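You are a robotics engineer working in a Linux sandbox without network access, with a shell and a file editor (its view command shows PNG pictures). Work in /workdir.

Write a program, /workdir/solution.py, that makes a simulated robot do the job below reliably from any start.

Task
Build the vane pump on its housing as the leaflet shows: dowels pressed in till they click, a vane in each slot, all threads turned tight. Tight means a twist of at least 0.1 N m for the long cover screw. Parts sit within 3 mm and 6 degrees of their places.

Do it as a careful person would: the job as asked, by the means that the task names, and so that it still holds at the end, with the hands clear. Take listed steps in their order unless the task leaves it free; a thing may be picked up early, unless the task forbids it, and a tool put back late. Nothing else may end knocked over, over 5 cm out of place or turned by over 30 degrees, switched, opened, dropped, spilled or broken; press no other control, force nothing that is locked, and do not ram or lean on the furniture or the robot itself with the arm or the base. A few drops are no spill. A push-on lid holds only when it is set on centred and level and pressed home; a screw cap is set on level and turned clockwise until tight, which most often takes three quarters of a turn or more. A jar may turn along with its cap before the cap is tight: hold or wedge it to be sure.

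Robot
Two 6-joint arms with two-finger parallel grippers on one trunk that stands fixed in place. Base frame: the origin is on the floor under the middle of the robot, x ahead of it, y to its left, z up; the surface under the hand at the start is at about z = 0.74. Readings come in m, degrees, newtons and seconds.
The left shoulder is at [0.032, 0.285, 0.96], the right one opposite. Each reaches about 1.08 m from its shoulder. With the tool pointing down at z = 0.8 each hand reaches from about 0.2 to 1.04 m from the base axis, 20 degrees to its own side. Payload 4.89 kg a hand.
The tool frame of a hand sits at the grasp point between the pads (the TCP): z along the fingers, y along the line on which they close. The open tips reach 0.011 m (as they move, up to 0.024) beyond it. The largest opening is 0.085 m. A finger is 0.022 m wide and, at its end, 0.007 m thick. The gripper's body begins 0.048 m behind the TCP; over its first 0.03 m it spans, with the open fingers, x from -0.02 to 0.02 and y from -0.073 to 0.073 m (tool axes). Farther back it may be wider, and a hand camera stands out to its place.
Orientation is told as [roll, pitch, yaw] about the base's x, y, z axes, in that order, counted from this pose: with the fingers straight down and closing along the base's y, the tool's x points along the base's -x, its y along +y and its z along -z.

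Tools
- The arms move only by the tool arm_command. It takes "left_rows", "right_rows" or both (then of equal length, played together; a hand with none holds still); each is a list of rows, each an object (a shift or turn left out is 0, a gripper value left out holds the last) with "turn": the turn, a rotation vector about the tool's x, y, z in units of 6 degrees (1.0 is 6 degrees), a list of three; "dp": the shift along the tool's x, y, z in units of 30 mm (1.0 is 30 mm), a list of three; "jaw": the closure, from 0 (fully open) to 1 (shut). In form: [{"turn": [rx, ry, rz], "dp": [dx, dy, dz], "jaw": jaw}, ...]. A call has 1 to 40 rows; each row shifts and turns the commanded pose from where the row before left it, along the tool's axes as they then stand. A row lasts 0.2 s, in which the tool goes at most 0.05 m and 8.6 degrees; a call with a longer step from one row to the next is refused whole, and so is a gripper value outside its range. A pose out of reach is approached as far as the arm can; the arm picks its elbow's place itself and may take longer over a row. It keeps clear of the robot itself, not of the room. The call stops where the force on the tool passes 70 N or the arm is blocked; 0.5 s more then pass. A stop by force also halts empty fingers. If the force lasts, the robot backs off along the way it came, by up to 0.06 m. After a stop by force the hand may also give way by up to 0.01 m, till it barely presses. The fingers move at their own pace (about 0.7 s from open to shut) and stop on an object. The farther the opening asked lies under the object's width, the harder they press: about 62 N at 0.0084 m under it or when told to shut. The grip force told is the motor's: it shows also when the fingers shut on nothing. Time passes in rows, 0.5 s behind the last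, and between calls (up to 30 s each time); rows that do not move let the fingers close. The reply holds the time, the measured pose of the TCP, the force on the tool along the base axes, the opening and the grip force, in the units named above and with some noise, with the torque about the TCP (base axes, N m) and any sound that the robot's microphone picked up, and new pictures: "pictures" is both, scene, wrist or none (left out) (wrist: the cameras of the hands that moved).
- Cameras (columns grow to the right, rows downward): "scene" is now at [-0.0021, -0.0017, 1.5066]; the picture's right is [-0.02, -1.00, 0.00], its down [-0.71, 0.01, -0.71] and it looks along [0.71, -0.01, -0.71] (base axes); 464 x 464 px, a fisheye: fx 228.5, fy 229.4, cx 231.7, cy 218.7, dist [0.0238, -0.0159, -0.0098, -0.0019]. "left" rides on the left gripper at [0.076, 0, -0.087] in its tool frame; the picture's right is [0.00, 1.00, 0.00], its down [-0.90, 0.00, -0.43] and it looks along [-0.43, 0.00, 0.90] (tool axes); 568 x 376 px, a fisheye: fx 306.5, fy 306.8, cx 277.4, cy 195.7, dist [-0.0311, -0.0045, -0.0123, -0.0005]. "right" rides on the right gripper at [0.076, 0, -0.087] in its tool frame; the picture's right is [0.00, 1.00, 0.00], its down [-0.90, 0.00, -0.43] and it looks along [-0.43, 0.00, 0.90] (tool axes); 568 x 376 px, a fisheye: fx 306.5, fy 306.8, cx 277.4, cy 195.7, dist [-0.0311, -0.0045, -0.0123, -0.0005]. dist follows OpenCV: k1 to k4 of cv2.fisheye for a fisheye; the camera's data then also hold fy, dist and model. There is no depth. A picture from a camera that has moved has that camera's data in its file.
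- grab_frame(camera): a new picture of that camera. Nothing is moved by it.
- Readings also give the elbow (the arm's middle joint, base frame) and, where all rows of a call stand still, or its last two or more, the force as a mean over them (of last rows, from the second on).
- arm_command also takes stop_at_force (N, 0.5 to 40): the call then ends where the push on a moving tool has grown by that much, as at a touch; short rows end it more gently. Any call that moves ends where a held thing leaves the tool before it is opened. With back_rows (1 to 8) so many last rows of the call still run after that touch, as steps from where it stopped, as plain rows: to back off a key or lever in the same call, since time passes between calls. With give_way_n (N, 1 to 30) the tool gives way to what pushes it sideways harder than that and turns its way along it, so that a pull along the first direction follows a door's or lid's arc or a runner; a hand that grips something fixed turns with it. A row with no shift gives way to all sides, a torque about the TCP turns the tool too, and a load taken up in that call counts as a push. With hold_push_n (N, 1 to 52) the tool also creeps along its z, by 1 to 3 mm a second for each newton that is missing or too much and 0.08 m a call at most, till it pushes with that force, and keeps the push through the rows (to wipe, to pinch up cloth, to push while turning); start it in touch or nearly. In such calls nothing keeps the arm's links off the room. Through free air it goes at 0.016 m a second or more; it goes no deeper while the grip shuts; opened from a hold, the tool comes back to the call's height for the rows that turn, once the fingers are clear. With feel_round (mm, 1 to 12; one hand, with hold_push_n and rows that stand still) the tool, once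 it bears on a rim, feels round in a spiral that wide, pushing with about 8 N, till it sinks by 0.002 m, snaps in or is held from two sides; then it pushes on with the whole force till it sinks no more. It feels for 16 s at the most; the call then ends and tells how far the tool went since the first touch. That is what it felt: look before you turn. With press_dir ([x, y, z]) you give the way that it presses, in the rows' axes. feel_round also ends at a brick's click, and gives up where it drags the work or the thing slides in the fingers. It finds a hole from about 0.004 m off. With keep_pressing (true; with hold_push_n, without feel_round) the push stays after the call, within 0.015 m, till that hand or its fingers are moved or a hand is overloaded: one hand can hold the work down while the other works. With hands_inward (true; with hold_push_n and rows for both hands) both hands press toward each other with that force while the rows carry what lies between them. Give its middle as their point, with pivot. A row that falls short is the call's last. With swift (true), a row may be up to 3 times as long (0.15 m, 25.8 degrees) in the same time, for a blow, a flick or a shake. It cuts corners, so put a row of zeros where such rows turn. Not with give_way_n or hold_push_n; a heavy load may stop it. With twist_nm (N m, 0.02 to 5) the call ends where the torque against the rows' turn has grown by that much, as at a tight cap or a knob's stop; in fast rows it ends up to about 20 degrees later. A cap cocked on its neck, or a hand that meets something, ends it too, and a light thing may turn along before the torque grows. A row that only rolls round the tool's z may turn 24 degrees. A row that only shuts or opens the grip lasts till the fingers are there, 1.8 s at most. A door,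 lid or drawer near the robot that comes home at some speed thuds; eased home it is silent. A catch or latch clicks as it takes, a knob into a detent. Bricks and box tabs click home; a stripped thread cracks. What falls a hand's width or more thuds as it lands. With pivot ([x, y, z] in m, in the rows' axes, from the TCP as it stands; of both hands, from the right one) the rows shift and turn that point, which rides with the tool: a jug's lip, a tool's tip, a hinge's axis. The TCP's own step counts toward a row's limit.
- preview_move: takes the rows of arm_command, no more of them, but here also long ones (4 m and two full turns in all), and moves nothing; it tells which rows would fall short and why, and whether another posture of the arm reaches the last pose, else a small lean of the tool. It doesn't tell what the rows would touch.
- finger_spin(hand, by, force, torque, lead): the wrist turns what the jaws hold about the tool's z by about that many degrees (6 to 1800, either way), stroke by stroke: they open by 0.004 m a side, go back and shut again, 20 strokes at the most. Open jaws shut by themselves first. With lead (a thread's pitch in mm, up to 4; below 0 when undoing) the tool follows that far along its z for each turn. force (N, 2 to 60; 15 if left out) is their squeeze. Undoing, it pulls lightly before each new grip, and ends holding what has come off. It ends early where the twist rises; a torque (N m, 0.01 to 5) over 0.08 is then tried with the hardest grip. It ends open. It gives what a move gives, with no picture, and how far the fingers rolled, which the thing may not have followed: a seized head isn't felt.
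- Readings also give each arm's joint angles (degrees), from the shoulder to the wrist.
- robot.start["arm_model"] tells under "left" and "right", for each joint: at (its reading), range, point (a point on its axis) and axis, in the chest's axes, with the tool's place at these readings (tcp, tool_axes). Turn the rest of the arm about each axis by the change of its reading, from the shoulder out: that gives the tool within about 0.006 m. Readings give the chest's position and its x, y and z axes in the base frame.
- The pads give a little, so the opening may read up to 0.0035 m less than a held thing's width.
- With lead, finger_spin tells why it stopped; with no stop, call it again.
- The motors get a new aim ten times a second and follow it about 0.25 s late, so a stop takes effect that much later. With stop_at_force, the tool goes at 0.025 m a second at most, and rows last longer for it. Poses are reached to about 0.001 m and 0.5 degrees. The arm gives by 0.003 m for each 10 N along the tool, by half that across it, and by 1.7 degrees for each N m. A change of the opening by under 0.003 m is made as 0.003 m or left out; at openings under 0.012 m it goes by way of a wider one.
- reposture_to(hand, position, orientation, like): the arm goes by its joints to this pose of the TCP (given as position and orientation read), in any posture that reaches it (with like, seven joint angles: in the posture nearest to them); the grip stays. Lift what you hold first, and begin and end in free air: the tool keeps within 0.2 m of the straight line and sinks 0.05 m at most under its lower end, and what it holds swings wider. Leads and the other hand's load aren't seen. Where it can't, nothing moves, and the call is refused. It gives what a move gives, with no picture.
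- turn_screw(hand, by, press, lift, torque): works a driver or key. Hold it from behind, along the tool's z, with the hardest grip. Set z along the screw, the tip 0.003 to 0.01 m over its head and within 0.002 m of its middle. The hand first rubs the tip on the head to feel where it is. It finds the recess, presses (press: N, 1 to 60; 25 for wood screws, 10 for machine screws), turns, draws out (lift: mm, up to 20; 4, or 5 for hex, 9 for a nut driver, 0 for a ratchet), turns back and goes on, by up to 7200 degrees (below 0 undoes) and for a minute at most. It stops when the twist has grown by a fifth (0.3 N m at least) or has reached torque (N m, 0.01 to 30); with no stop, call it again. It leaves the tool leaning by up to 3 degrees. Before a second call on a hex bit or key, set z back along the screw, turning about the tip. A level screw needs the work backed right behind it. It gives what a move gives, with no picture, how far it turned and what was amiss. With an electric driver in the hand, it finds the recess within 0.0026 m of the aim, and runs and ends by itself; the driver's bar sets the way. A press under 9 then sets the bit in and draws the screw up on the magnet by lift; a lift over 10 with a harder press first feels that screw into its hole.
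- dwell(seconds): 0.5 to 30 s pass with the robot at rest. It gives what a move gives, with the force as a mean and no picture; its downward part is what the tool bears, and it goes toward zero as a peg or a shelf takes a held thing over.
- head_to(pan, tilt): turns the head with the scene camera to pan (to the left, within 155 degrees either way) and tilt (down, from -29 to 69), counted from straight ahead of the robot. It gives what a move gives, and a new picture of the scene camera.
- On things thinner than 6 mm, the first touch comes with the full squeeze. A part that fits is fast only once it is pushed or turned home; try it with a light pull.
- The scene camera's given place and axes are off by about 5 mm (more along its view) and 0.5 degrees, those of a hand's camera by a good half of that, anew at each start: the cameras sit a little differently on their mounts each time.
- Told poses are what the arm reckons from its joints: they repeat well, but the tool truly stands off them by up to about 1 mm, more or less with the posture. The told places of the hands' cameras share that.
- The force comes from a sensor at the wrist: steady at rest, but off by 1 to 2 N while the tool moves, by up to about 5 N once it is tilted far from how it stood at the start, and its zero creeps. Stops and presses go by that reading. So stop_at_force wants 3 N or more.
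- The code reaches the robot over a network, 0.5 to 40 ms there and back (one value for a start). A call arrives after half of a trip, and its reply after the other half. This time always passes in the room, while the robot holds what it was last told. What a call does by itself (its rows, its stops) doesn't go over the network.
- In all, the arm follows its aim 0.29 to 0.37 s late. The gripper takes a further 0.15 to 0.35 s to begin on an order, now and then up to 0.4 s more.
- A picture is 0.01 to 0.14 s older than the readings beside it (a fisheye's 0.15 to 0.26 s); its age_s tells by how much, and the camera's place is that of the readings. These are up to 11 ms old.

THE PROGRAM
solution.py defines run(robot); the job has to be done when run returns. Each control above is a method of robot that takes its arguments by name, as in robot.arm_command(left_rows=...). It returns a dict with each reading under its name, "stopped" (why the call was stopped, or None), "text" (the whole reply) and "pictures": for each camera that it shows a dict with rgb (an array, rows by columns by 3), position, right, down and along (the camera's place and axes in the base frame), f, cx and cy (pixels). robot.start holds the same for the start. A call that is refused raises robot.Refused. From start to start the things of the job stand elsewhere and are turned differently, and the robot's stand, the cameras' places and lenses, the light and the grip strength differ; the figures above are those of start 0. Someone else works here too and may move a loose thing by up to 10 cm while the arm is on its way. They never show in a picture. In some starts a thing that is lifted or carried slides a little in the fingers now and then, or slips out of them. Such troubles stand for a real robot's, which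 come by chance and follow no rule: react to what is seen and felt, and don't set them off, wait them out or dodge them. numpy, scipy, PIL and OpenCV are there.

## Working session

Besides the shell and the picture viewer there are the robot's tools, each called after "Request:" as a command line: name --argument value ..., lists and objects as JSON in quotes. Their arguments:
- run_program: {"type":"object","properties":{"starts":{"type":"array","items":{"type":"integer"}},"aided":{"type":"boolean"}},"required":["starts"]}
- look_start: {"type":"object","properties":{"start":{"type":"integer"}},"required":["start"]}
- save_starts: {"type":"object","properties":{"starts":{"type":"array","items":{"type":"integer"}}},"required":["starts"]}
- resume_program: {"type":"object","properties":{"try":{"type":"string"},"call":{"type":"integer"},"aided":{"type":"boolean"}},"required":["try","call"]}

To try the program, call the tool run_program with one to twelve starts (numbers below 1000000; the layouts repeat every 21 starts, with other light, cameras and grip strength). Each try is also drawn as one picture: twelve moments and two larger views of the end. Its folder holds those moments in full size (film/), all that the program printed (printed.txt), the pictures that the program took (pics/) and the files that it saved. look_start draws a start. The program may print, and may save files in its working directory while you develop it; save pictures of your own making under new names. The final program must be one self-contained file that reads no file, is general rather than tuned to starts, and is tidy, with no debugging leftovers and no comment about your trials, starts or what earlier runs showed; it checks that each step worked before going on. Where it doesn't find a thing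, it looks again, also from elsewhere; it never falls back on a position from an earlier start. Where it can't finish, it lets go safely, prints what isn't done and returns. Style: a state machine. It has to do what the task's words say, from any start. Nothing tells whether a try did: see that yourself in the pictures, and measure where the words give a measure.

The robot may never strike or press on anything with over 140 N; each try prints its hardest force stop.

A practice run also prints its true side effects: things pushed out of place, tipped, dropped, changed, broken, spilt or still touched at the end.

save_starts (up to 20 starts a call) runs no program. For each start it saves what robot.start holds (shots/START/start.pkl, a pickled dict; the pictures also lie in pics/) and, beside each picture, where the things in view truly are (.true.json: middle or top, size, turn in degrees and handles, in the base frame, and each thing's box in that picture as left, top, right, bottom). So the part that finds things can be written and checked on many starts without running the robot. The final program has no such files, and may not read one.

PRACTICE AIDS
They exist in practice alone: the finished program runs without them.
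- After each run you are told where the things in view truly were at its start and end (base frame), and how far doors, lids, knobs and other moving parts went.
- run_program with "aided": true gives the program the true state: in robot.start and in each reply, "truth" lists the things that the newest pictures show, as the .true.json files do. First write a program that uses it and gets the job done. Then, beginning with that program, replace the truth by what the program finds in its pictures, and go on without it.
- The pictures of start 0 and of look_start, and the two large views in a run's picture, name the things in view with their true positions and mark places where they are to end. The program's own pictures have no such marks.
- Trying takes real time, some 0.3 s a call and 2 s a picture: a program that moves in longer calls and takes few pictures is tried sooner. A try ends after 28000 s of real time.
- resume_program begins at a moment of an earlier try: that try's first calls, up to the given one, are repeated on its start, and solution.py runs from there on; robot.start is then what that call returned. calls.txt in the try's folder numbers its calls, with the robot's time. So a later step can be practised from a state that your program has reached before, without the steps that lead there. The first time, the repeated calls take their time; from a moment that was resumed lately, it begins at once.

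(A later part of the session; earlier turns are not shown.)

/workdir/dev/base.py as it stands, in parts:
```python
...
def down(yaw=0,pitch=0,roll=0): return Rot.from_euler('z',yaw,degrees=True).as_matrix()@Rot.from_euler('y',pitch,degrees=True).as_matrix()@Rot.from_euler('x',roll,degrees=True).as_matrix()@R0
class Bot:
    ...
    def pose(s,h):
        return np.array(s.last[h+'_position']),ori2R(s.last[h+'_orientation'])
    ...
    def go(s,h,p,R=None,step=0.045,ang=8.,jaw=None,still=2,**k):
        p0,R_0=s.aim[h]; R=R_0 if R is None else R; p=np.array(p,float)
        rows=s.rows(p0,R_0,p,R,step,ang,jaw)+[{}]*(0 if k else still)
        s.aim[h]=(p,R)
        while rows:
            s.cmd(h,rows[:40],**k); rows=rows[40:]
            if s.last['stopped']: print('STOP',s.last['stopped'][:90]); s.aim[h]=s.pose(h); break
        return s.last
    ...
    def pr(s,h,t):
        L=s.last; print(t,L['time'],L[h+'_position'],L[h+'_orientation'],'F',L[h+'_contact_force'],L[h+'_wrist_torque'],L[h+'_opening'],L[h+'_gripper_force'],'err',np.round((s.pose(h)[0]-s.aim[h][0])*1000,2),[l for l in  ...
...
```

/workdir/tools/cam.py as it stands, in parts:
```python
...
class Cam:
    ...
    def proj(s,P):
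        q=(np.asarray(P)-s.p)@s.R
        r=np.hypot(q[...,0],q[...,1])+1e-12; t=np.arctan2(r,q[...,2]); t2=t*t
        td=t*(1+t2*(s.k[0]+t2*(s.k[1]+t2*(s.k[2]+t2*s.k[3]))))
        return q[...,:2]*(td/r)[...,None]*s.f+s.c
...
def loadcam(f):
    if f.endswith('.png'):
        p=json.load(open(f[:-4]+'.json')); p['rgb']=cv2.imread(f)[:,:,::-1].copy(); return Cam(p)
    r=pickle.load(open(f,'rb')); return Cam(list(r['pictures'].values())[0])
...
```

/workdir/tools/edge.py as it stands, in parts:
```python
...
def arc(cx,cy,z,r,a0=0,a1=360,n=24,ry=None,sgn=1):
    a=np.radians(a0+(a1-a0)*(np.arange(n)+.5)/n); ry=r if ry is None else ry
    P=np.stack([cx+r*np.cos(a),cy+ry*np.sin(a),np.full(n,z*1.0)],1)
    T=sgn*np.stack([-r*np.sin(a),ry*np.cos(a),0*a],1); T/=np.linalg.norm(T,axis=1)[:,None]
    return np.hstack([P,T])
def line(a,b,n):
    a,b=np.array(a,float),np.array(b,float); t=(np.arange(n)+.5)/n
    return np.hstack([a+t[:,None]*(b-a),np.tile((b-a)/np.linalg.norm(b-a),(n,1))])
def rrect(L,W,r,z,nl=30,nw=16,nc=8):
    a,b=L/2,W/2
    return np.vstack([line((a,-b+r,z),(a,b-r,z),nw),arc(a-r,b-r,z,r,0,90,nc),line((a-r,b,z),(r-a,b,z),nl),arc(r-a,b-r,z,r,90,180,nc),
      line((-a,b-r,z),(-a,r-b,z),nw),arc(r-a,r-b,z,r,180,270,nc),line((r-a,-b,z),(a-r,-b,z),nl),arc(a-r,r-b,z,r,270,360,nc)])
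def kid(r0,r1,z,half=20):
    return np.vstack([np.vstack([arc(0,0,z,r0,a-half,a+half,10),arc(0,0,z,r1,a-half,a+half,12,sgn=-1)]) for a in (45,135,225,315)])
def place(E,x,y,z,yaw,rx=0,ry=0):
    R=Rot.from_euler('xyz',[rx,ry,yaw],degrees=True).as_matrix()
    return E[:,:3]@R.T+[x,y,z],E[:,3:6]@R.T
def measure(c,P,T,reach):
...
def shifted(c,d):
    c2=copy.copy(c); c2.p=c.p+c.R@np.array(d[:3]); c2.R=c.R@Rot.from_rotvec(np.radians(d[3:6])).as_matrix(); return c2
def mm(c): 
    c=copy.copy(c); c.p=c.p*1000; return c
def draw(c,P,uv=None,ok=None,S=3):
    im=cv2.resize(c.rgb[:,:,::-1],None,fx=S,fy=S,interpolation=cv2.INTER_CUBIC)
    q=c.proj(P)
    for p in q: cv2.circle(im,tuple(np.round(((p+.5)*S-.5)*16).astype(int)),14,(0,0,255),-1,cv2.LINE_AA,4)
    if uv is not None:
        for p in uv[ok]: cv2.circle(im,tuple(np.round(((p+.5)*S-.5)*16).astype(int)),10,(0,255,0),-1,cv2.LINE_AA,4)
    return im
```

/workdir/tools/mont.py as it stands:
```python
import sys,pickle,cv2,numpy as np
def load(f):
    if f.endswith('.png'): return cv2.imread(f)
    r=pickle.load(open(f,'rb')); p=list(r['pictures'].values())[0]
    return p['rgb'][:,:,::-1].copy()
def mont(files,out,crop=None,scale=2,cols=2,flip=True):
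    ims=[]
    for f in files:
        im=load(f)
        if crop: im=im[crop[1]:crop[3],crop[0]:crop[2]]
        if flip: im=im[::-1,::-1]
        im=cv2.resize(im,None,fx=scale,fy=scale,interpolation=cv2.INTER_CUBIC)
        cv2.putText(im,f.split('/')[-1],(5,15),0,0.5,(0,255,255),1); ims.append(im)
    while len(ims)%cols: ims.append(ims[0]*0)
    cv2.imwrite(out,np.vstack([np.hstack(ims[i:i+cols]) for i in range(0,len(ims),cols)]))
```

```bash
cd /workdir; cut -c1-200 runs/006_start0/printed.txt
```

```text
dz2 2.9 [0.7, 0.2997, 0.8781] [0.0, 0.0, 0.0] F [0.8, 0.7, 0.2] [-0.1, 0.12, 0.03] 0.0852 0.0 err [ 0.  -0.3  0.1] []
dz2 3.7 [0.7, 0.2998, 0.8761] [0.0, 0.0, 0.0] F [0.4, 0.2, -0.4] [-0.02, 0.07, 0.0] 0.0852 0.2 err [ 0.  -0.2  0.1] []
dz2 4.5 [0.7001, 0.2996, 0.8742] [0.0, 0.0, 0.0] F [0.3, -0.1, -0.3] [-0.01, 0.05, 0.0] 0.0852 0.0 err [ 0.1 -0.4  0.2] []
dz2 5.3 [0.7, 0.2998, 0.8721] [0.0, 0.0, 0.0] F [0.2, -0.1, 0.2] [0.01, 0.04, 0.02] 0.0852 0.1 err [ 0.  -0.2  0.1] []
dz2 6.2 [0.7, 0.2998, 0.8701] [0.0, 0.0, 0.0] F [-0.3, -0.4, 0.1] [0.04, -0.02, 0.01] 0.0852 0.0 err [ 0.  -0.2  0.1] []
dz2 7.0 [0.7, 0.2997, 0.8681] [0.0, 0.0, 0.0] F [0.5, 0.2, -0.2] [-0.04, 0.08, 0.01] 0.0852 0.1 err [ 0.  -0.3  0.1] []
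dz2 7.8 [0.7001, 0.3007, 0.866] [0.0, 0.0, 0.0] F [-0.1, 0.2, 0.1] [-0.04, -0.01, 0.02] 0.0852 0.1 err [0.1 0.7 0. ] []
dz2 8.6 [0.7002, 0.3007, 0.8638] [0.0, 0.0, 0.0] F [0.6, 0.6, 0.5] [-0.09, 0.11, 0.02] 0.0852 0.1 err [ 0.2  0.7 -0.2] []
dz2+ 9.4 [0.6999, 0.3007, 0.8618] [0.0, 0.0, 0.0] F [0.1, 0.7, 0.1] [-0.12, 0.03, 0.01] 0.0852 0.1 err [-0.4  0.5 -0.2] []
dz2+ 10.3 [0.7011, 0.3007, 0.8599] [0.0, 0.0, 0.0] F [0.3, 0.0, 0.6] [-0.01, 0.05, 0.02] 0.0852 0.1 err [ 0.5  0.3 -0.1] []
dz2+ 11.1 [0.701, 0.3005, 0.8577] [0.0, 0.0, 0.0] F [0.1, 0.0, 0.4] [-0.01, 0.01, 0.0] 0.0852 0.1 err [ 0.1 -0.1 -0.3] []
dz2+ 11.9 [0.7011, 0.3006, 0.8559] [0.0, 0.0, 0.0] F [0.6, -0.4, 0.5] [0.04, 0.11, 0.02] 0.0852 0.1 err [-0.1 -0.2 -0.1] []
dz2+ 12.7 [0.7008, 0.3015, 0.8537] [0.0, 0.0, 0.0] F [0.2, -0.1, 0.6] [0.01, 0.04, 0.01] 0.0852 0.1 err [-0.7  0.5 -0.3] []
dz2+ 13.6 [0.702, 0.3015, 0.8517] [0.0, 0.0, 0.0] F [0.6, 0.3, 0.1] [-0.06, 0.08, 0.01] 0.0852 0.0 err [ 0.2  0.3 -0.3] []
dz2+ 14.4 [0.7019, 0.3016, 0.8496] [0.0, 0.0, 0.0] F [0.3, -0.1, 0.4] [0.0, 0.07, 0.01] 0.0852 0.1 err [-0.2  0.2 -0.4] []
dz2+ 15.2 [0.702, 0.3013, 0.8475] [0.0, 0.0, 0.0] F [0.2, 0.5, 0.0] [-0.09, 0.06, 0.01] 0.0852 0.0 err [-0.4 -0.3 -0.5] []
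up4 16.0 [0.7018, 0.3014, 0.8517] [0.0, 0.0, 0.0] F [0.2, 0.3, -0.3] [-0.06, 0.04, -0.01] 0.0852 0.0 err [-0.6 -0.2 -0.3] []
  still 16.9 [0.7017, 0.3014, 0.8516] [0.0, 0.0, 0.0] F [0.1, 0.5, -0.3] [-0.07, 0.01, -0.01] 0.0852 0.1 err [-0.7 -0.2 -0.4] []
up4 17.7 [0.7018, 0.3012, 0.8556] [0.0, 0.0, 0.0] F [-0.1, 0.3, 0.0] [-0.05, 0.01, -0.01] 0.0852 0.1 err [-0.6 -0.4 -0.4] []
  still 18.5 [0.7018, 0.3012, 0.8556] [0.0, 0.0, 0.0] F [0.2, 0.3, 0.0] [-0.03, 0.06, 0.0] 0.0852 0.0 err [-0.6 -0.4 -0.4] []
up4 19.3 [0.7027, 0.3014, 0.86] [0.0, 0.0, 0.0] F [0.0, 0.0, 0.1] [-0.01, 0.01, -0.01] 0.0852 0.1 err [ 0.3 -0.2  0. ] []
  still 20.1 [0.7028, 0.3014, 0.8598] [0.0, 0.0, 0.0] F [0.1, 0.0, -0.1] [-0.01, 0.02, -0.01] 0.0852 0.1 err [ 0.4 -0.2 -0.2] []
up4 21.0 [0.7028, 0.3014, 0.8638] [0.0, 0.0, 0.0] F [0.4, 0.5, 0.3] [-0.08, 0.08, 0.0] 0.0852 0.1 err [ 0.4 -0.2 -0.2] []
  still 21.8 [0.7028, 0.3013, 0.8637] [0.0, 0.0, 0.0] F [0.0, 0.5, 0.4] [-0.07, 0.02, 0.0] 0.0852 0.0 err [ 0.4 -0.3 -0.3] []
plate 23.4 [0.7488, 0.3612, 0.7962] [0.0, 0.0, 0.0] F [0.2, 0.6, 0.3] [-0.11, 0.04, 0.0] 0.0852 0.0 err [-0.15  0.2  -0.45] []
plate 26.2 [0.741, 0.3726, 0.7964] [0.0, 0.0, 70.1] F [0.3, 0.0, 0.1] [-0.01, 0.03, -0.01] 0.0852 0.1 err [-0.09  0.37 -0.25] []
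plate 29.1 [0.7275, 0.3685, 0.7961] [0.0, 0.0, 140.1] F [0.4, 0.2, -0.1] [-0.04, 0.08, 0.0] 0.0852 0.0 err [-0.35 -0.18 -0.55] []
plate 36.5 [0.7411, 0.3496, 0.7962] [-0.2, 0.0, -69.9] F [0.0, 0.2, 0.2] [-0.03, 0.01, 0.0] 0.0852 0.1 err [ 0.01 -0.17 -0.45] []
plate 39.4 [0.7278, 0.3528, 0.7962] [-0.2, 0.0, -139.9] F [0.4, 0.1, 0.5] [-0.03, 0.09, 0.01] 0.0852 0.1 err [-0.05 -0.52 -0.45] []
plate 44.0 [0.7318, 0.3617, 0.798] [0.2, -19.8, -0.2] F [-0.4, -0.5, -0.5] [0.08, -0.09, 0.03] 0.0852 0.0 err [0.21 0.7  0.2 ] []
dowel 47.3 [0.8842, 0.3499, 0.8326] [0.1, 0.0, -0.1] F [1.0, 0.5, -0.2] [-0.07, 0.15, 0.0] 0.0852 0.0 err [-0.12 -0.1  -1.02] []
dowel 49.9 [0.8774, 0.3624, 0.8334] [0.1, 0.0, 60.0] F [0.3, 0.0, -0.5] [-0.02, 0.06, 0.0] 0.0852 0.1 err [ 0.24 -0.   -0.22] []
dowel 53.9 [0.8769, 0.3383, 0.8334] [0.0, 0.0, -60.1] F [0.1, 0.6, 0.3] [-0.09, 0.04, 0.01] 0.0852 0.0 err [-0.26  0.7  -0.22] []
dowel 56.8 [0.8604, 0.351, 0.8346] [-0.1, -30.1, 0.0] F [-0.2, -0.9, -1.1] [0.14, -0.13, 0.08] 0.0852 0.0 err [-0.19  1.   -0.34] []
dowel 58.6 [0.8392, 0.3504, 0.8238] [-0.3, -59.9, 0.1] F [-0.8, -1.2, -1.4] [0.21, -0.27, 0.16] 0.0852 0.0 err [-0.18  0.4  -0.41] []
seal 60.6 [0.9696, 0.4495, 0.8012] [0.0, -20.0, -0.1] F [0.2, -1.4, -0.4] [0.2, -0.02, 0.07] 0.0852 0.1 err [-0.04  0.5  -0.51] []
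seal 62.9 [0.9683, 0.4407, 0.8001] [-0.1, -25.1, 40.2] F [-0.5, -0.6, -0.2] [0.1, -0.1, 0.02] 0.0852 0.1 err [ 0.03  0.7  -0.59] []
seal 66.1 [0.9679, 0.4587, 0.8001] [0.0, -25.1, -40.0] F [-0.7, -0.8, -0.3] [0.12, -0.12, 0.07] 0.0852 0.1 err [-0.37  0.7  -0.59] []
cover 70.2 [0.8498, 0.1473, 0.8005] [0.0, -0.1, 0.0] F [0.6, 0.4, -0.6] [-0.08, 0.09, 0.01] 0.0852 0.1 err [-0.15  0.3  -0.15] []
cover 73.0 [0.842, 0.1584, 0.8007] [0.0, 0.0, 70.0] F [0.2, 0.7, 0.3] [-0.11, 0.04, 0.02] 0.0852 0.2 err [-0.09  0.17  0.05] []
cover 75.8 [0.8291, 0.1554, 0.8005] [0.0, 0.0, 140.0] F [0.1, -0.1, 0.3] [0.01, 0.01, 0.01] 0.0852 0.2 err [ 0.25  0.72 -0.15] []
cover 83.3 [0.8424, 0.1357, 0.8003] [-0.1, 0.0, -69.9] F [0.6, 0.2, 0.6] [-0.03, 0.09, 0.02] 0.0852 0.1 err [ 0.31 -0.07 -0.35] []
cover 86.1 [0.8292, 0.1395, 0.8008] [-0.1, 0.0, -140.0] F [0.1, 0.5, 0.1] [-0.07, 0.02, 0.01] 0.0852 0.0 err [0.35 0.18 0.15] []
cover 90.8 [0.8328, 0.1475, 0.802] [-0.2, -20.0, -0.1] F [0.0, -0.9, -0.8] [0.13, -0.05, 0.04] 0.0852 0.1 err [0.21 0.5  0.2 ] []
rotor 92.4 [0.7299, 0.1391, 0.824] [0.2, 0.0, -0.1] F [0.3, -0.5, -0.1] [0.08, 0.06, -0.01] 0.0852 0.0 err [0.58 1.1  0.38] []
rotor 95.2 [0.7205, 0.152, 0.8244] [0.1, 0.0, 69.9] F [1.0, -0.1, -0.4] [0.03, 0.15, 0.01] 0.0852 0.1 err [0.6  0.54 0.78] []
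rotor 98.1 [0.7049, 0.1477, 0.8244] [0.1, 0.0, 140.1] F [0.6, 0.3, -0.5] [-0.06, 0.11, -0.01] 0.0852 0.1 err [0.87 0.49 0.78] []
rotor 105.5 [0.7203, 0.1253, 0.824] [0.0, -0.1, -70.0] F [0.2, -0.2, -0.4] [0.01, 0.03, 0.01] 0.0852 0.0 err [0.4  0.76 0.38] []
rotor 108.3 [0.7045, 0.13, 0.824] [0.1, -0.1, -140.1] F [0.0, 0.1, -0.5] [0.0, 0.02, -0.01] 0.0852 0.0 err [0.47 1.21 0.38] []
rotor 113.0 [0.7139, 0.1387, 0.8258] [0.1, -19.9, -0.1] F [-0.6, -0.2, -0.5] [0.04, -0.1, 0.0] 0.0852 0.0 err [ 0.36  0.7  -0.09] []
rotor 115.0 [0.6878, 0.1382, 0.8175] [0.3, -54.9, -0.1] F [-0.9, -1.9, -0.9] [0.27, -0.22, 0.23] 0.0852 0.1 err [0.32 0.2  0.75] []
ring 119.3 [0.7591, -0.0094, 0.8089] [0.1, 0.1, 0.0] F [0.2, 0.5, -0.8] [-0.09, 0.06, 0.0] 0.0852 0.0 err [0.15 0.6  0.25] []
ring 122.1 [0.751, 0.0019, 0.8092] [0.1, 0.1, 69.7] F [0.7, 0.0, -0.4] [-0.01, 0.11, 0.0] 0.0852 0.2 err [-0.09  0.67  0.55] []
ring 124.9 [0.7382, -0.0011, 0.8089] [0.2, 0.1, 139.7] F [0.6, 0.4, -0.1] [-0.05, 0.1, 0.01] 0.0852 0.1 err [0.35 1.22 0.25] []
ring 132.4 [0.7515, -0.0203, 0.8089] [-0.3, 0.1, -70.1] F [0.1, -0.5, -0.8] [0.06, 0.03, 0.01] 0.0852 0.1 err [0.41 0.93 0.25] []
ring 135.2 [0.738, -0.0172, 0.8091] [-0.2, -0.2, -140.0] F [0.6, 0.2, 0.0] [-0.02, 0.09, -0.01] 0.0852 0.1 err [0.15 0.48 0.45] []
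ring 139.8 [0.7416, -0.0093, 0.8104] [0.0, -19.7, -0.2] F [-0.6, -1.1, -0.4] [0.17, -0.12, 0.05] 0.0852 0.1 err [0.01 0.7  0.6 ] []
grip 145.5 [0.8701, 0.3585, 0.8087] [-0.1, 0.1, -0.2] F [0.5, 0.1, -0.1] [-0.03, 0.07, 0.01] 0.008 61.1 err [ 0.1  0.5 -0.3] []
lift 148.0 [0.871, 0.3584, 0.8391] [-0.1, 0.1, -0.2] F [0.2, -0.5, -0.9] [0.06, 0.05, 0.0] 0.008 61.3 err [ 1.   0.4 -0.9] []
housing 153.2 [0.7717, -0.2558, 0.8214] [-0.1, 0.1, 0.1] F [0.3, -0.5, -0.2] [0.08, 0.03, 0.0] 0.0852 0.0 err [-0.25  0.2  -1.25] []
housing 156.1 [0.7638, -0.2675, 0.8222] [-0.1, 0.0, -69.8] F [0.1, -0.6, 0.4] [0.12, 0.02, -0.01] 0.0852 0.0 err [-0.29 -0.27 -0.45] []
housing 158.9 [0.7512, -0.2631, 0.8222] [0.0, -0.1, -140.0] F [-0.1, -0.1, 1.0] [0.04, -0.03, -0.01] 0.0852 0.2 err [ 0.35  0.58 -0.45] []
housing 163.5 [0.7549, -0.2558, 0.8237] [-0.1, -19.8, -0.1] F [-0.2, -0.4, 0.9] [0.08, 0.04, -0.01] 0.0852 0.1 err [ 0.31  0.2  -0.1 ] []
screw 166.8 [0.8838, -0.2343, 0.8327] [0.1, 0.3, -0.2] F [0.2, -0.4, 0.3] [0.08, 0.02, 0.0] 0.0852 0.1 err [-0.52  0.7  -0.92] []
screw 168.6 [0.8828, -0.242, 0.8325] [0.0, 0.2, -29.7] F [-0.2, 0.2, 0.2] [-0.01, -0.02, -0.01] 0.0852 0.0 err [ 0.4   0.16 -1.12] []
screw 170.9 [0.8605, -0.2354, 0.8344] [0.0, -29.9, -0.1] F [0.2, -0.4, 0.1] [0.07, 0.05, -0.03] 0.0852 0.2 err [-0.09 -0.4  -0.54] []
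screw 172.5 [0.8458, -0.2345, 0.8286] [-0.2, -49.8, 0.1] F [-0.5, -1.7, 1.3] [0.16, 0.12, 0.11] 0.0852 0.1 err [ 0.01  0.5  -0.41] []
vane 177.1 [0.8716, -0.1196, 0.8121] [0.2, 0.0, -0.2] F [0.3, 0.2, 0.6] [-0.02, 0.02, -0.01] 0.0852 0.1 err [-0.35  0.4  -0.55] []
vane 179.7 [0.8661, -0.1093, 0.8119] [0.3, 0.0, 59.9] F [0.7, -0.2, 0.7] [0.04, 0.1, -0.01] 0.0852 0.1 err [ 0.12  0.35 -0.75] []
vane 183.7 [0.8662, -0.1298, 0.812] [0.1, 0.1, -60.2] F [0.0, -0.5, -0.2] [0.08, 0.0, 0.0] 0.0852 0.1 err [ 0.22  0.55 -0.65] []
vane 186.6 [0.8462, -0.1198, 0.8115] [0.0, -30.0, 0.0] F [0.3, -0.6, 1.1] [0.09, 0.12, 0.0] 0.0852 0.0 err [ 0.17  0.2  -0.6 ] []
driver 198.5 [0.8503, -0.3696, 1.039] [0.0, 0.0, 0.1] F [-0.4, 0.4, 0.3] [-0.04, -0.07, 0.0] 0.0852 0.1 err [ 0.21  0.4  -0.76] []
driver 201.1 [0.8504, -0.3696, 1.0389] [0.1, 0.0, 60.0] F [0.5, 0.3, 0.4] [-0.03, 0.06, 0.0] 0.0852 0.1 err [ 0.36  0.32 -0.86] []
driver 205.2 [0.8505, -0.3698, 1.0389] [-0.2, -0.1, -59.9] F [-0.5, -0.6, 0.5] [0.11, -0.08, 0.0] 0.0852 0.1 err [ 0.46  0.28 -0.86] []
driver 207.8 [0.8258, -0.3692, 1.035] [-0.1, -19.8, 0.0] F [0.2, -0.3, 0.7] [0.06, 0.07, -0.01] 0.0852 0.0 err [ 0.95  0.8  -0.35] []
back 219.9 [0.8706, 0.3584, 0.8086] [0.0, 0.4, -0.2] F [0.5, -0.2, -1.0] [0.01, 0.08, 0.0] 0.008 61.9 err [ 0.6  0.4 -0.4] []
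```

```bash
cd /workdir; cat dev/base.py > solution.py; cat >> solution.py <<'E'
def run(robot):
    b=Bot(robot); h='left'
    for yaw in (0,35):
        P=np.array([0.70,0.1,0.85]); R=down(yaw)
        b.go(h,P,R); b.pr(h,'base')
        for d in [0,0.2,0.4,0.6,0.8,1.0]:
            b.go(h,P+R@[-0.004,-0.004,-0.004],still=0)
            b.go(h,P+R@[d/1000,d/1000,d/1000],still=1); print('diag',d,np.round(R.T@(b.pose(h)[0]-P)*1000,2),b.last[h+'_orientation'])
        for d in [0,0.2,0.4,0.6,0.8,1.0]:
            b.go(h,P+R@[d/1000,d/1000,-0.004],still=0)
            b.go(h,P+R@[d/1000,d/1000,0],still=1); print('vert',d,np.round(R.T@(b.pose(h)[0]-P)*1000,2),b.last[h+'_orientation'])
        for d in [0,0.15,0.3,0.45]:
            b.go(h,P,down(yaw-3),still=0)
            b.go(h,P,down(yaw+d),still=1); print('yaw',d,np.round(R.T@(b.pose(h)[0]-P)*1000,2),b.last[h+'_orientation'])
E
python3 -c "
import sys;sys.path.insert(0,'tools')
from mont import *
d='runs/006_start0/'
mont([d+n+'.pkl' for n in ['dowel0','dowel4','dgrip','dlift','dheld','dside','rotor6','screw3','vane3']],'view/a.png',crop=(150,90,410,350),scale=2.3,cols=3)
mont([d+n+'.pkl' for n in ['driver0','driver1','driver3','driverside']],'view/b.png',scale=1.5,cols=2)
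"
```

```text
(no output)
```

Request:
run_program --starts '[0]'

```text
start 0: the program ran to its end; ended at 63 s after 66 calls; force stops 0; side effects: none; picture: runs/007_start0/film.png
truly, at the start (base frame, m): vane pump housing middle [0.76, -0.256, 0.757], turned -158.0 degrees; lip seal middle [0.979, 0.449, 0.744], turned 163.0 degrees; bronze port plate middle [0.737, 0.361, 0.744], turned -107.0 degrees; cam ring middle [0.747, -0.01, 0.75], turned -33.0 degrees; slotted rotor middle [0.715, 0.138, 0.765], turned 98.0 degrees; carbon vane middle [0.84, -0.08, 0.754], turned 0.0 degrees; carbon vane middle [0.84, -0.12, 0.754], turned 0.0 degrees; carbon vane middle [0.84, -0.16, 0.754], turned 0.0 degrees; carbon vane middle [0.88, -0.08, 0.754], turned 0.0 degrees; carbon vane middle [0.88, -0.12, 0.754], turned 0.0 degrees; carbon vane middle [0.88, -0.16, 0.754], turned 0.0 degrees; vane pump cover middle [0.838, 0.147, 0.752], turned -127.0 degrees; stepped dowel middle [0.87, 0.358, 0.776], turned -90.0 degrees; stepped dowel middle [0.87, 0.324, 0.776], turned -90.0 degrees; long cover screw middle [0.87, -0.23, 0.768], turned -90.0 degrees; long cover screw middle [0.87, -0.27, 0.768], turned -90.0 degrees
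truly, at the end (base frame, m): vane pump housing middle [0.76, -0.256, 0.757], turned -158.0 degrees; lip seal middle [0.979, 0.449, 0.744], turned 163.0 degrees; bronze port plate middle [0.737, 0.361, 0.744], turned -107.0 degrees; cam ring middle [0.747, -0.01, 0.75], turned -33.0 degrees; slotted rotor middle [0.715, 0.138, 0.765], turned 98.0 degrees; carbon vane middle [0.84, -0.08, 0.754], turned 0.0 degrees; carbon vane middle [0.84, -0.12, 0.754], turned 0.0 degrees; carbon vane middle [0.84, -0.16, 0.754], turned 0.0 degrees; carbon vane middle [0.88, -0.08, 0.754], turned 0.0 degrees; carbon vane middle [0.88, -0.12, 0.754], turned 0.0 degrees; carbon vane middle [0.88, -0.16, 0.754], turned 0.0 degrees; vane pump cover middle [0.838, 0.147, 0.752], turned -127.0 degrees; long cover screw middle [0.87, -0.23, 0.768], turned -90.0 degrees; long cover screw middle [0.87, -0.27, 0.768], turned -90.0 degrees; electric cross screwdriver middle [0.85, -0.371, 0.899], turned 0.0 degrees; way bar (green end pushed in: it drives in; red: o middle [0.85, -0.376, 0.848], slid to 0.005 (shut -0.005, open 0.005)
truly, parts that move: way bar (green end pushed in: it drives in; red: o slides from -5 (shut) to 5 (open) mm: 5 at the start, 5 to 5 on the way, 5 at the end
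base 1.9 [0.6995, 0.1005, 0.85] [0.0, 0.0, 0.0] F [0.2, 0.1, 0.1] [-0.01, 0.06, 0.0] 0.0852 0.0 err [-0.5  0.5  0. ] []
diag 0 [-0.1  0.3  0. ] [0.0, 0.0, 0.0]
diag 0.2 [0.7 0.3 0. ] [0.0, 0.0, 0.0]
diag 0.4 [1.  0.4 0.2] [0.0, 0.0, 0.0]
diag 0.6 [0.4 1.  0.8] [0.0, 0.0, 0.0]
diag 0.8 [0.7 1.1 0.5] [0.0, 0.0, 0.0]
diag 1.0 [1.3 0.7 0.8] [0.0, 0.0, 0.0]
vert 0 [ 0.4 -0.4  0. ] [0.0, 0.0, 0.0]
vert 0.2 [0.3 0.3 0.2] [0.0, 0.0, 0.0]
vert 0.4 [0.3 0.6 0. ] [0.0, 0.0, 0.0]
vert 0.6 [1.3 0.4 0.1] [0.0, 0.0, 0.0]
vert 0.8 [1.4 0.5 0.2] [0.0, 0.0, 0.0]
vert 1.0 [1.  1.6 0.3] [0.0, 0.0, 0.0]
yaw 0 [0.2 0.4 0.5] [0.0, 0.0, 0.1]
yaw 0.15 [0.2 0.4 0.5] [0.0, 0.0, 0.2]
yaw 0.3 [0.2 0.4 0.4] [0.0, 0.0, 0.3]
yaw 0.45 [0.2 0.4 0.4] [0.0, 0.0, 0.4]
base 33.5 [0.6998, 0.1005, 0.8496] [0.0, 0.0, 35.0] F [0.2, 0.2, 0.4] [-0.04, 0.05, 0.01] 0.0852 0.0 err [-0.2  0.5 -0.4] []
diag 0 [-0.17  0.25 -0.3 ] [0.0, 0.0, 35.0]
diag 0.2 [0.16 0.48 0.2 ] [0.0, 0.0, 35.0]
diag 0.4 [0.74 0.52 0.8 ] [0.0, 0.0, 35.0]
diag 0.6 [0.82 0.57 0.3 ] [0.0, 0.0, 35.0]
diag 0.8 [0.94 1.27 1.1 ] [0.0, 0.0, 35.0]
diag 1.0 [1.01 0.83 1.1 ] [0.0, 0.0, 35.0]
vert 0 [ 0.02  0.5  -0.1 ] [0.0, 0.0, 35.0]
vert 0.2 [-0.15  0.39 -0.2 ] [0.0, 0.0, 35.0]
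vert 0.4 [0.57 0.76 0.  ] [0.0, 0.0, 35.0]
vert 0.6 [0.59 0.9  0.  ] [0.0, 0.0, 35.0]
vert 0.8 [0.92 1.13 0.2 ] [0.0, 0.0, 35.0]
vert 1.0 [ 1.17  0.94 -0.1 ] [0.0, 0.0, 35.0]
yaw 0 [ 0.07  0.42 -0.1 ] [0.0, 0.0, 34.9]
yaw 0.15 [ 0.07  0.42 -0.1 ] [0.0, 0.0, 35.2]
yaw 0.3 [ 0.07  0.42 -0.2 ] [0.0, 0.0, 35.2]
yaw 0.45 [ 0.07  0.42 -0.2 ] [0.0, 0.0, 35.4]
```

View /workdir/view/a.png

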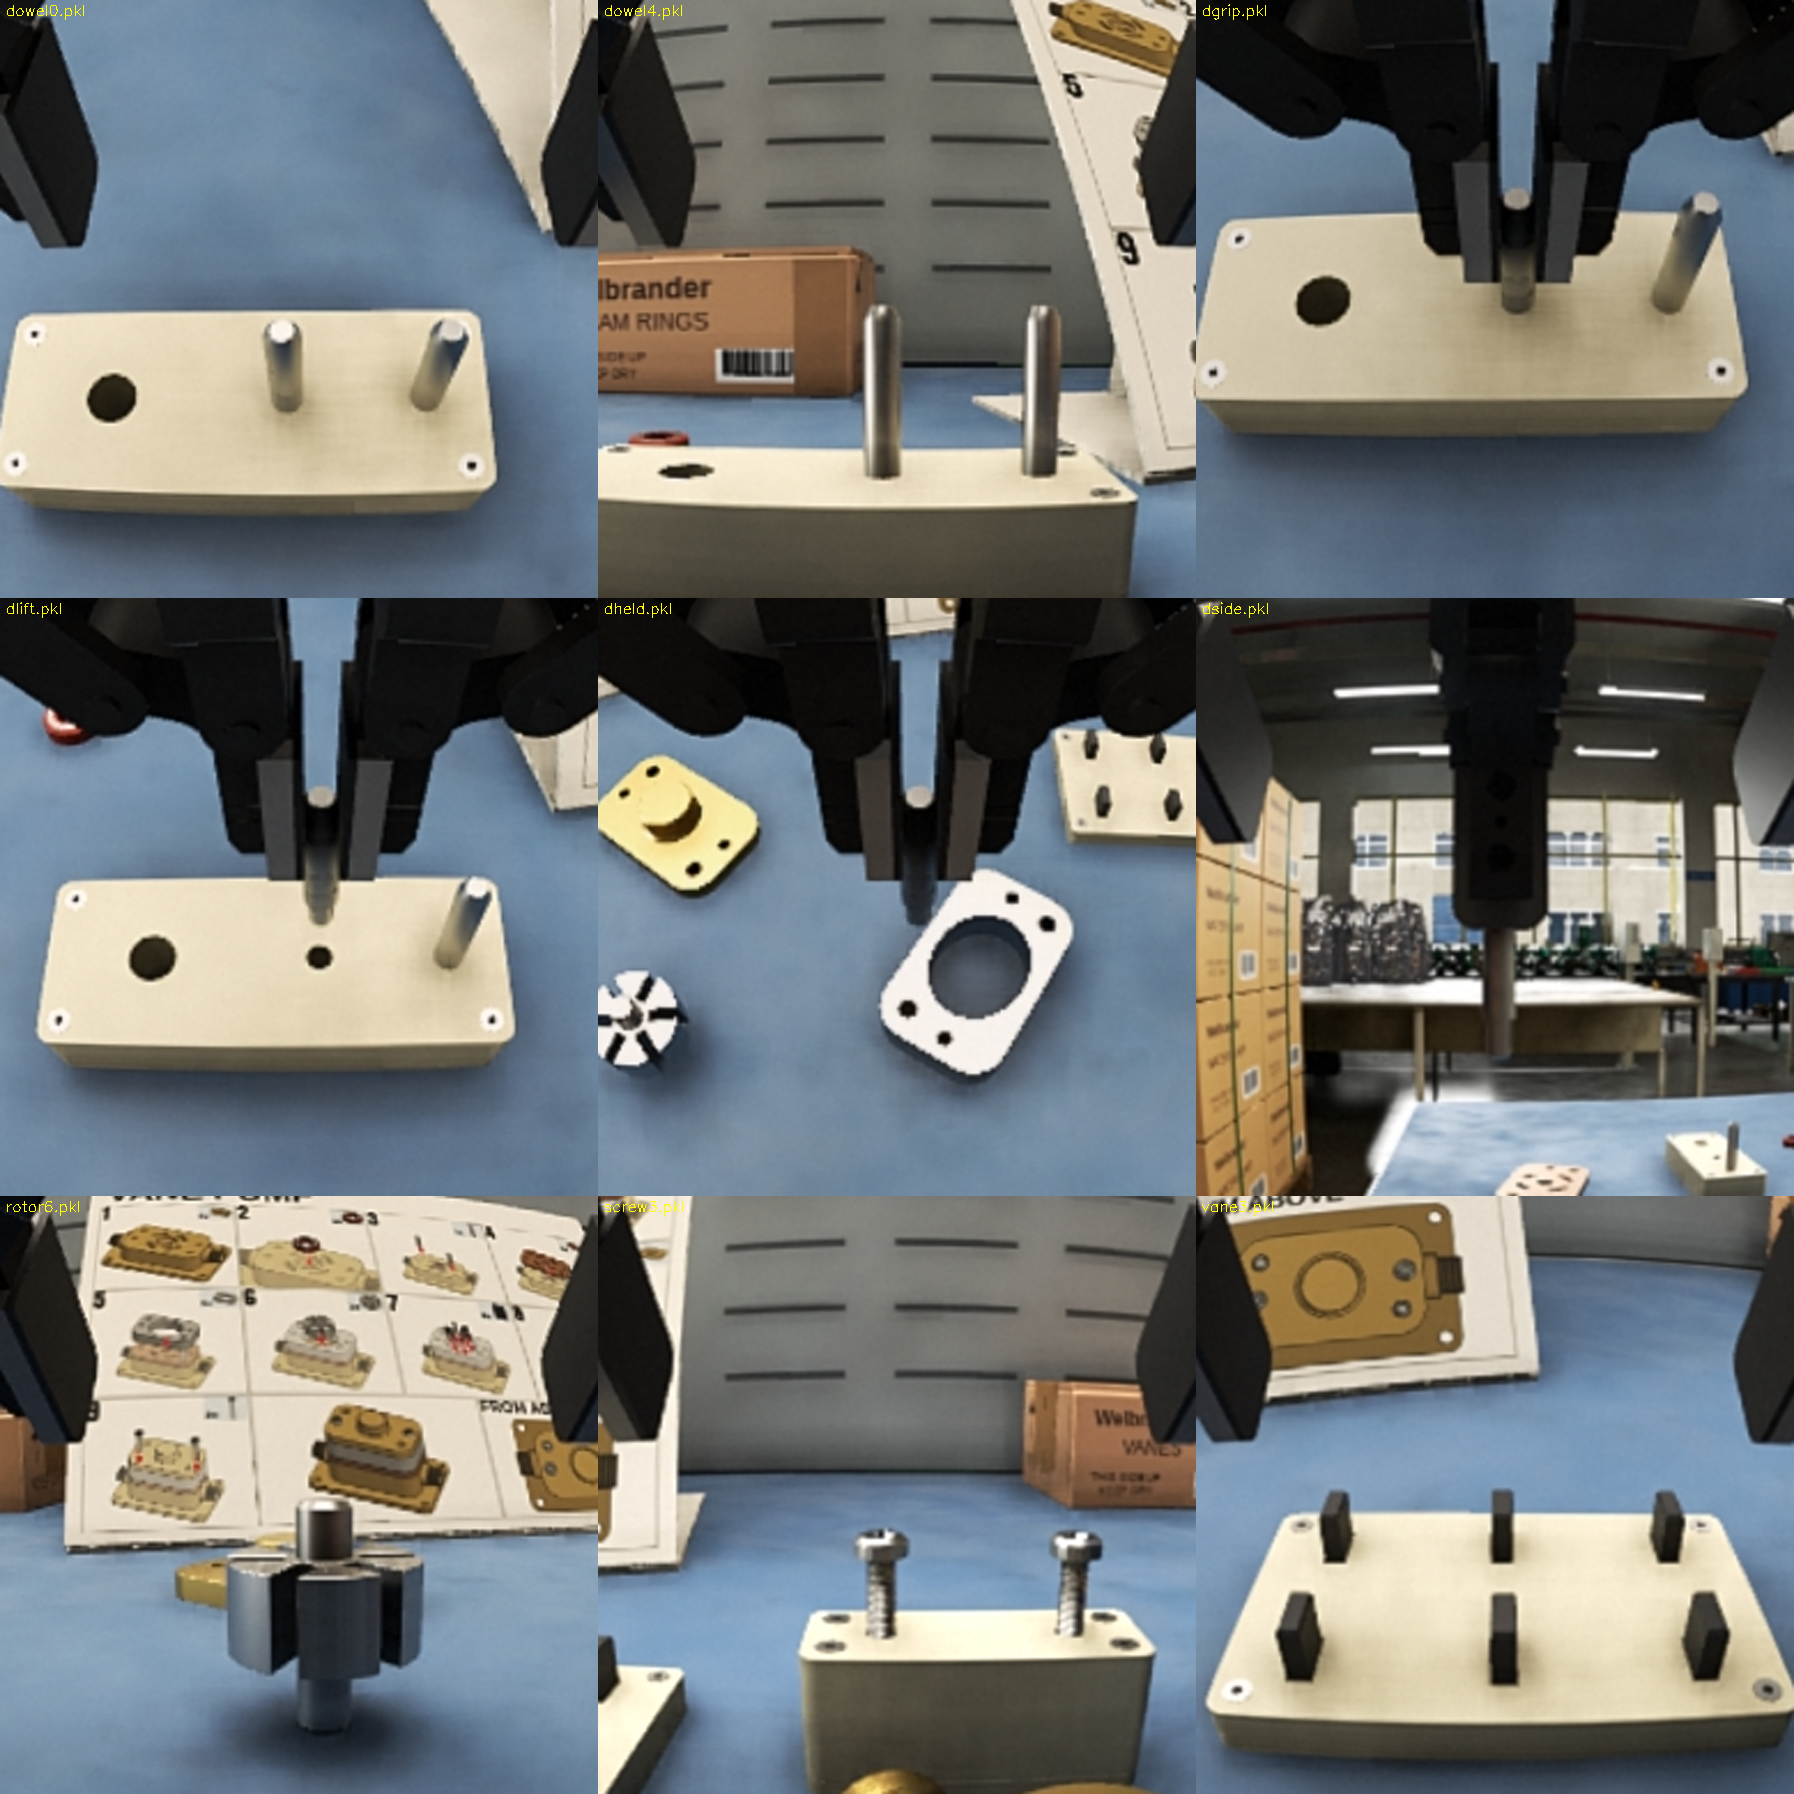

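```bash
cd /workdir; cut -c1-200 runs/007_start0/printed.txt
```

```text
base 1.9 [0.6995, 0.1005, 0.85] [0.0, 0.0, 0.0] F [0.2, 0.1, 0.1] [-0.01, 0.06, 0.0] 0.0852 0.0 err [-0.5  0.5  0. ] []
diag 0 [-0.1  0.3  0. ] [0.0, 0.0, 0.0]
diag 0.2 [0.7 0.3 0. ] [0.0, 0.0, 0.0]
diag 0.4 [1.  0.4 0.2] [0.0, 0.0, 0.0]
diag 0.6 [0.4 1.  0.8] [0.0, 0.0, 0.0]
diag 0.8 [0.7 1.1 0.5] [0.0, 0.0, 0.0]
diag 1.0 [1.3 0.7 0.8] [0.0, 0.0, 0.0]
vert 0 [ 0.4 -0.4  0. ] [0.0, 0.0, 0.0]
vert 0.2 [0.3 0.3 0.2] [0.0, 0.0, 0.0]
vert 0.4 [0.3 0.6 0. ] [0.0, 0.0, 0.0]
vert 0.6 [1.3 0.4 0.1] [0.0, 0.0, 0.0]
vert 0.8 [1.4 0.5 0.2] [0.0, 0.0, 0.0]
vert 1.0 [1.  1.6 0.3] [0.0, 0.0, 0.0]
yaw 0 [0.2 0.4 0.5] [0.0, 0.0, 0.1]
yaw 0.15 [0.2 0.4 0.5] [0.0, 0.0, 0.2]
yaw 0.3 [0.2 0.4 0.4] [0.0, 0.0, 0.3]
yaw 0.45 [0.2 0.4 0.4] [0.0, 0.0, 0.4]
base 33.5 [0.6998, 0.1005, 0.8496] [0.0, 0.0, 35.0] F [0.2, 0.2, 0.4] [-0.04, 0.05, 0.01] 0.0852 0.0 err [-0.2  0.5 -0.4] []
diag 0 [-0.17  0.25 -0.3 ] [0.0, 0.0, 35.0]
diag 0.2 [0.16 0.48 0.2 ] [0.0, 0.0, 35.0]
diag 0.4 [0.74 0.52 0.8 ] [0.0, 0.0, 35.0]
diag 0.6 [0.82 0.57 0.3 ] [0.0, 0.0, 35.0]
diag 0.8 [0.94 1.27 1.1 ] [0.0, 0.0, 35.0]
diag 1.0 [1.01 0.83 1.1 ] [0.0, 0.0, 35.0]
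vert 0 [ 0.02  0.5  -0.1 ] [0.0, 0.0, 35.0]
vert 0.2 [-0.15  0.39 -0.2 ] [0.0, 0.0, 35.0]
vert 0.4 [0.57 0.76 0.  ] [0.0, 0.0, 35.0]
vert 0.6 [0.59 0.9  0.  ] [0.0, 0.0, 35.0]
vert 0.8 [0.92 1.13 0.2 ] [0.0, 0.0, 35.0]
vert 1.0 [ 1.17  0.94 -0.1 ] [0.0, 0.0, 35.0]
yaw 0 [ 0.07  0.42 -0.1 ] [0.0, 0.0, 34.9]
yaw 0.15 [ 0.07  0.42 -0.1 ] [0.0, 0.0, 35.2]
yaw 0.3 [ 0.07  0.42 -0.2 ] [0.0, 0.0, 35.2]
yaw 0.45 [ 0.07  0.42 -0.2 ] [0.0, 0.0, 35.4]
```

```bash
cd /workdir; cat > tools/ba2.py <<'E'
import sys;sys.path.insert(0,'tools')
from edge import *
np.set_printoptions(suppress=True,linewidth=200)
d='runs/006_start0/'
def holes(g,z): return [arc(s*g['dx'],-s*g['dy'],z,g['dr'],sgn=-1) for s in (1,-1)]+[arc(s*g['sx'],s*g['sy'],z,g['sr'],sgn=-1) for s in (1,-1)]
def plate(g): return np.vstack([rrect(g['L'],g['W'],g['r'],0)]+holes(g,0)+[kid(g['k0'],g['k1'],0,17),arc(0,0,0,g['rr'],sgn=-1)])
def ring(g): return np.vstack([rrect(g['L'],g['W'],g['r'],0)]+holes(g,0)+[arc(0,0,0,g['a'],n=90,ry=g['b'],sgn=-1)])
def cover(g): return np.vstack([rrect(g['L'],g['W'],g['r'],0)]+holes(g,0)+[arc(0,0,g['bz'],g['br'],n=60)])
def rotor(g):
    E=[]
    for k in range(6):
        e=np.vstack([arc(0,0,0,g['R'],11,49,10),line((g['R']-1.5,-g['w'],0),(g['r0']+1,-g['w'],0),8),line((g['r0']+1,g['w'],0),(g['R']-1.5,g['w'],0),8),line((g['r0'],-1.5,0),(g['r0'],1.5,0),3)])
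        P,T=place(e,0,0,0,60*k); E.append(np.hstack([P,T]))
    return np.vstack(E+[arc(0,0,g['sz'],g['sr'],n=30)])
def seal(g): return np.vstack([arc(0,0,0,g['a'],n=40),arc(0,0,0,g['b'],n=30)])
B=dict(L=92,W=58,r=14,dx=34,dy=16,dr=4.3,sx=37,sy=4,sr=3.3)
def ba(name,fn,G,x0,cal=None,n=6,show=(0,1),vis=None,idx=None,reaches=(9,5,3,2,1.5,1.5)):
    cams=[mm(loadcam(d+name+'%d.pkl'%i)) for i in (idx or range(n))]; names=list(G)
    x=np.r_[x0,np.zeros(6) if cal is None else cal,0,[G[k] for k in names]].astype(float)
    for it,reach in enumerate(reaches):
        free=np.ones(len(x),bool); free[11:]=it>=2
        if cal is not None: free[4:11]=False
        P,T=place(fn(dict(zip(names,x[11:]))),*x[:4]); obs=[]
        for c in cams:
            c2=shifted(c,x[4:10]); uv,nn,ok,sg,b=measure(c2,P,T,reach); ok&=~((uv[:,1]>236)&(abs(uv[:,0]-277)>95)); obs.append((uv,nn,ok,sg))
        def res(v):
            xx=x.copy(); xx[free]=v
            P,T=place(fn(dict(zip(names,xx[11:]))),*xx[:4])
            return np.concatenate([(((shifted(c,xx[4:10]).proj(P)-uv)*nn).sum(1)-xx[10]*sg)[ok] for c,(uv,nn,ok,sg) in zip(cams,obs)])
        r=least_squares(res,x[free],loss='cauchy',f_scale=0.25*reach/1.5); x[free]=r.x
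    print(name,np.round(x[:11],2),'med %.2f'%np.median(abs(r.fun)),len(r.fun)); print('   ',{k:float(round(v,2)) for k,v in zip(names,x[11:])})
    P,T=place(fn(dict(zip(names,x[11:]))),*x[:4])
    ims.extend(draw(shifted(cams[i],x[4:10]),P,obs[i][0],obs[i][2],2)[190:600,330:790] for i in show)
    return x
ims=[]
if __name__=='__main__':
    x=ba('plate',plate,dict(B,k0=17,k1=22,rr=6.5),[737,361,748,-107]); cal=x[4:10]
    ba('ring',ring,dict(B,a=26,b=21.5),[747,-10,760,-33])
    ba('ring',ring,dict(B,a=26,b=21.5),[747,-10,760,-33],cal,show=())
    ba('cover',cover,dict(B,bz=14,br=13),[838,147,750,-127],cal)
    ba('rotor',rotor,dict(R=21,w=2.9,r0=8,sz=11,sr=5.3),[715,138,780,98],cal)
    ba('seal',seal,dict(a=10,b=6.5),[979,449,748,0],cal,n=3)
    ims+= [ims[0]*0]*(12-len(ims))
    cv2.imwrite('view/a.png',np.vstack([np.hstack(ims[i:i+4]) for i in range(0,12,4)]))
E
python3 tools/ba2.py
```

```text
plate [ 735.62  360.57  746.64 -106.94    5.33    1.08 -180.65    0.37    0.41    0.46    0.07] med 0.18 1914
    {'L': 197.88, 'W': 124.18, 'r': 32.19, 'dx': 73.54, 'dy': 34.55, 'dr': 9.52, 'sx': 80.0, 'sy': 8.69, 'sr': 7.52, 'k0': 36.36, 'k1': 47.85, 'rr': 14.11}
ring [ 745.54  -10.23  760.61  -32.45    3.07   -0.12 -104.02    0.06    0.59    0.1     0.58] med 0.17 1459
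    {'L': 150.55, 'W': 94.31, 'r': 24.41, 'dx': 56.22, 'dy': 26.39, 'dr': 7.7, 'sx': 61.19, 'sy': 6.64, 'sr': 6.2, 'a': 43.72, 'b': 36.45}
ring [ 746.13   -9.39  763.88  -34.95    5.33    1.08 -180.65    0.37    0.41    0.46    0.  ] med 0.24 214
    {'L': 105.87, 'W': 83.6, 'r': 40.06, 'dx': 20.1, 'dy': 3.9, 'dr': 30.92, 'sx': 47.83, 'sy': 14.58, 'sr': 2.52, 'a': 23.13, 'b': 21.97}
cover [ 836.8   148.11  751.18 -128.21    5.33    1.08 -180.65    0.37    0.41    0.46    0.  ] med 0.32 276
    {'L': 88.52, 'W': 61.48, 'r': 18.86, 'dx': 35.03, 'dy': 15.06, 'dr': 3.97, 'sx': 37.67, 'sy': 4.75, 'sr': 3.62, 'bz': 14.0, 'br': 13.0}
rotor [ 715.47  141.52  781.67  107.74    5.33    1.08 -180.65    0.37    0.41    0.46    0.  ] med 0.39 401
    {'R': 19.95, 'w': 2.2, 'r0': 8.43, 'sz': 15.02, 'sr': 7.0}
seal [ 974.17  448.59  750.38   85.72    5.33    1.08 -180.65    0.37    0.41    0.46    0.  ] med nan 0
    {'a': 162.43, 'b': 147.05}
numpy/_core/fromnumeric.py:3860: RuntimeWarning: Mean of empty slice.
  return _methods._mean(a, axis=axis, dtype=dtype,
numpy/_core/_methods.py:144: RuntimeWarning: invalid value encountered in scalar divide
  ret = ret.dtype.type(ret / rcount)
```

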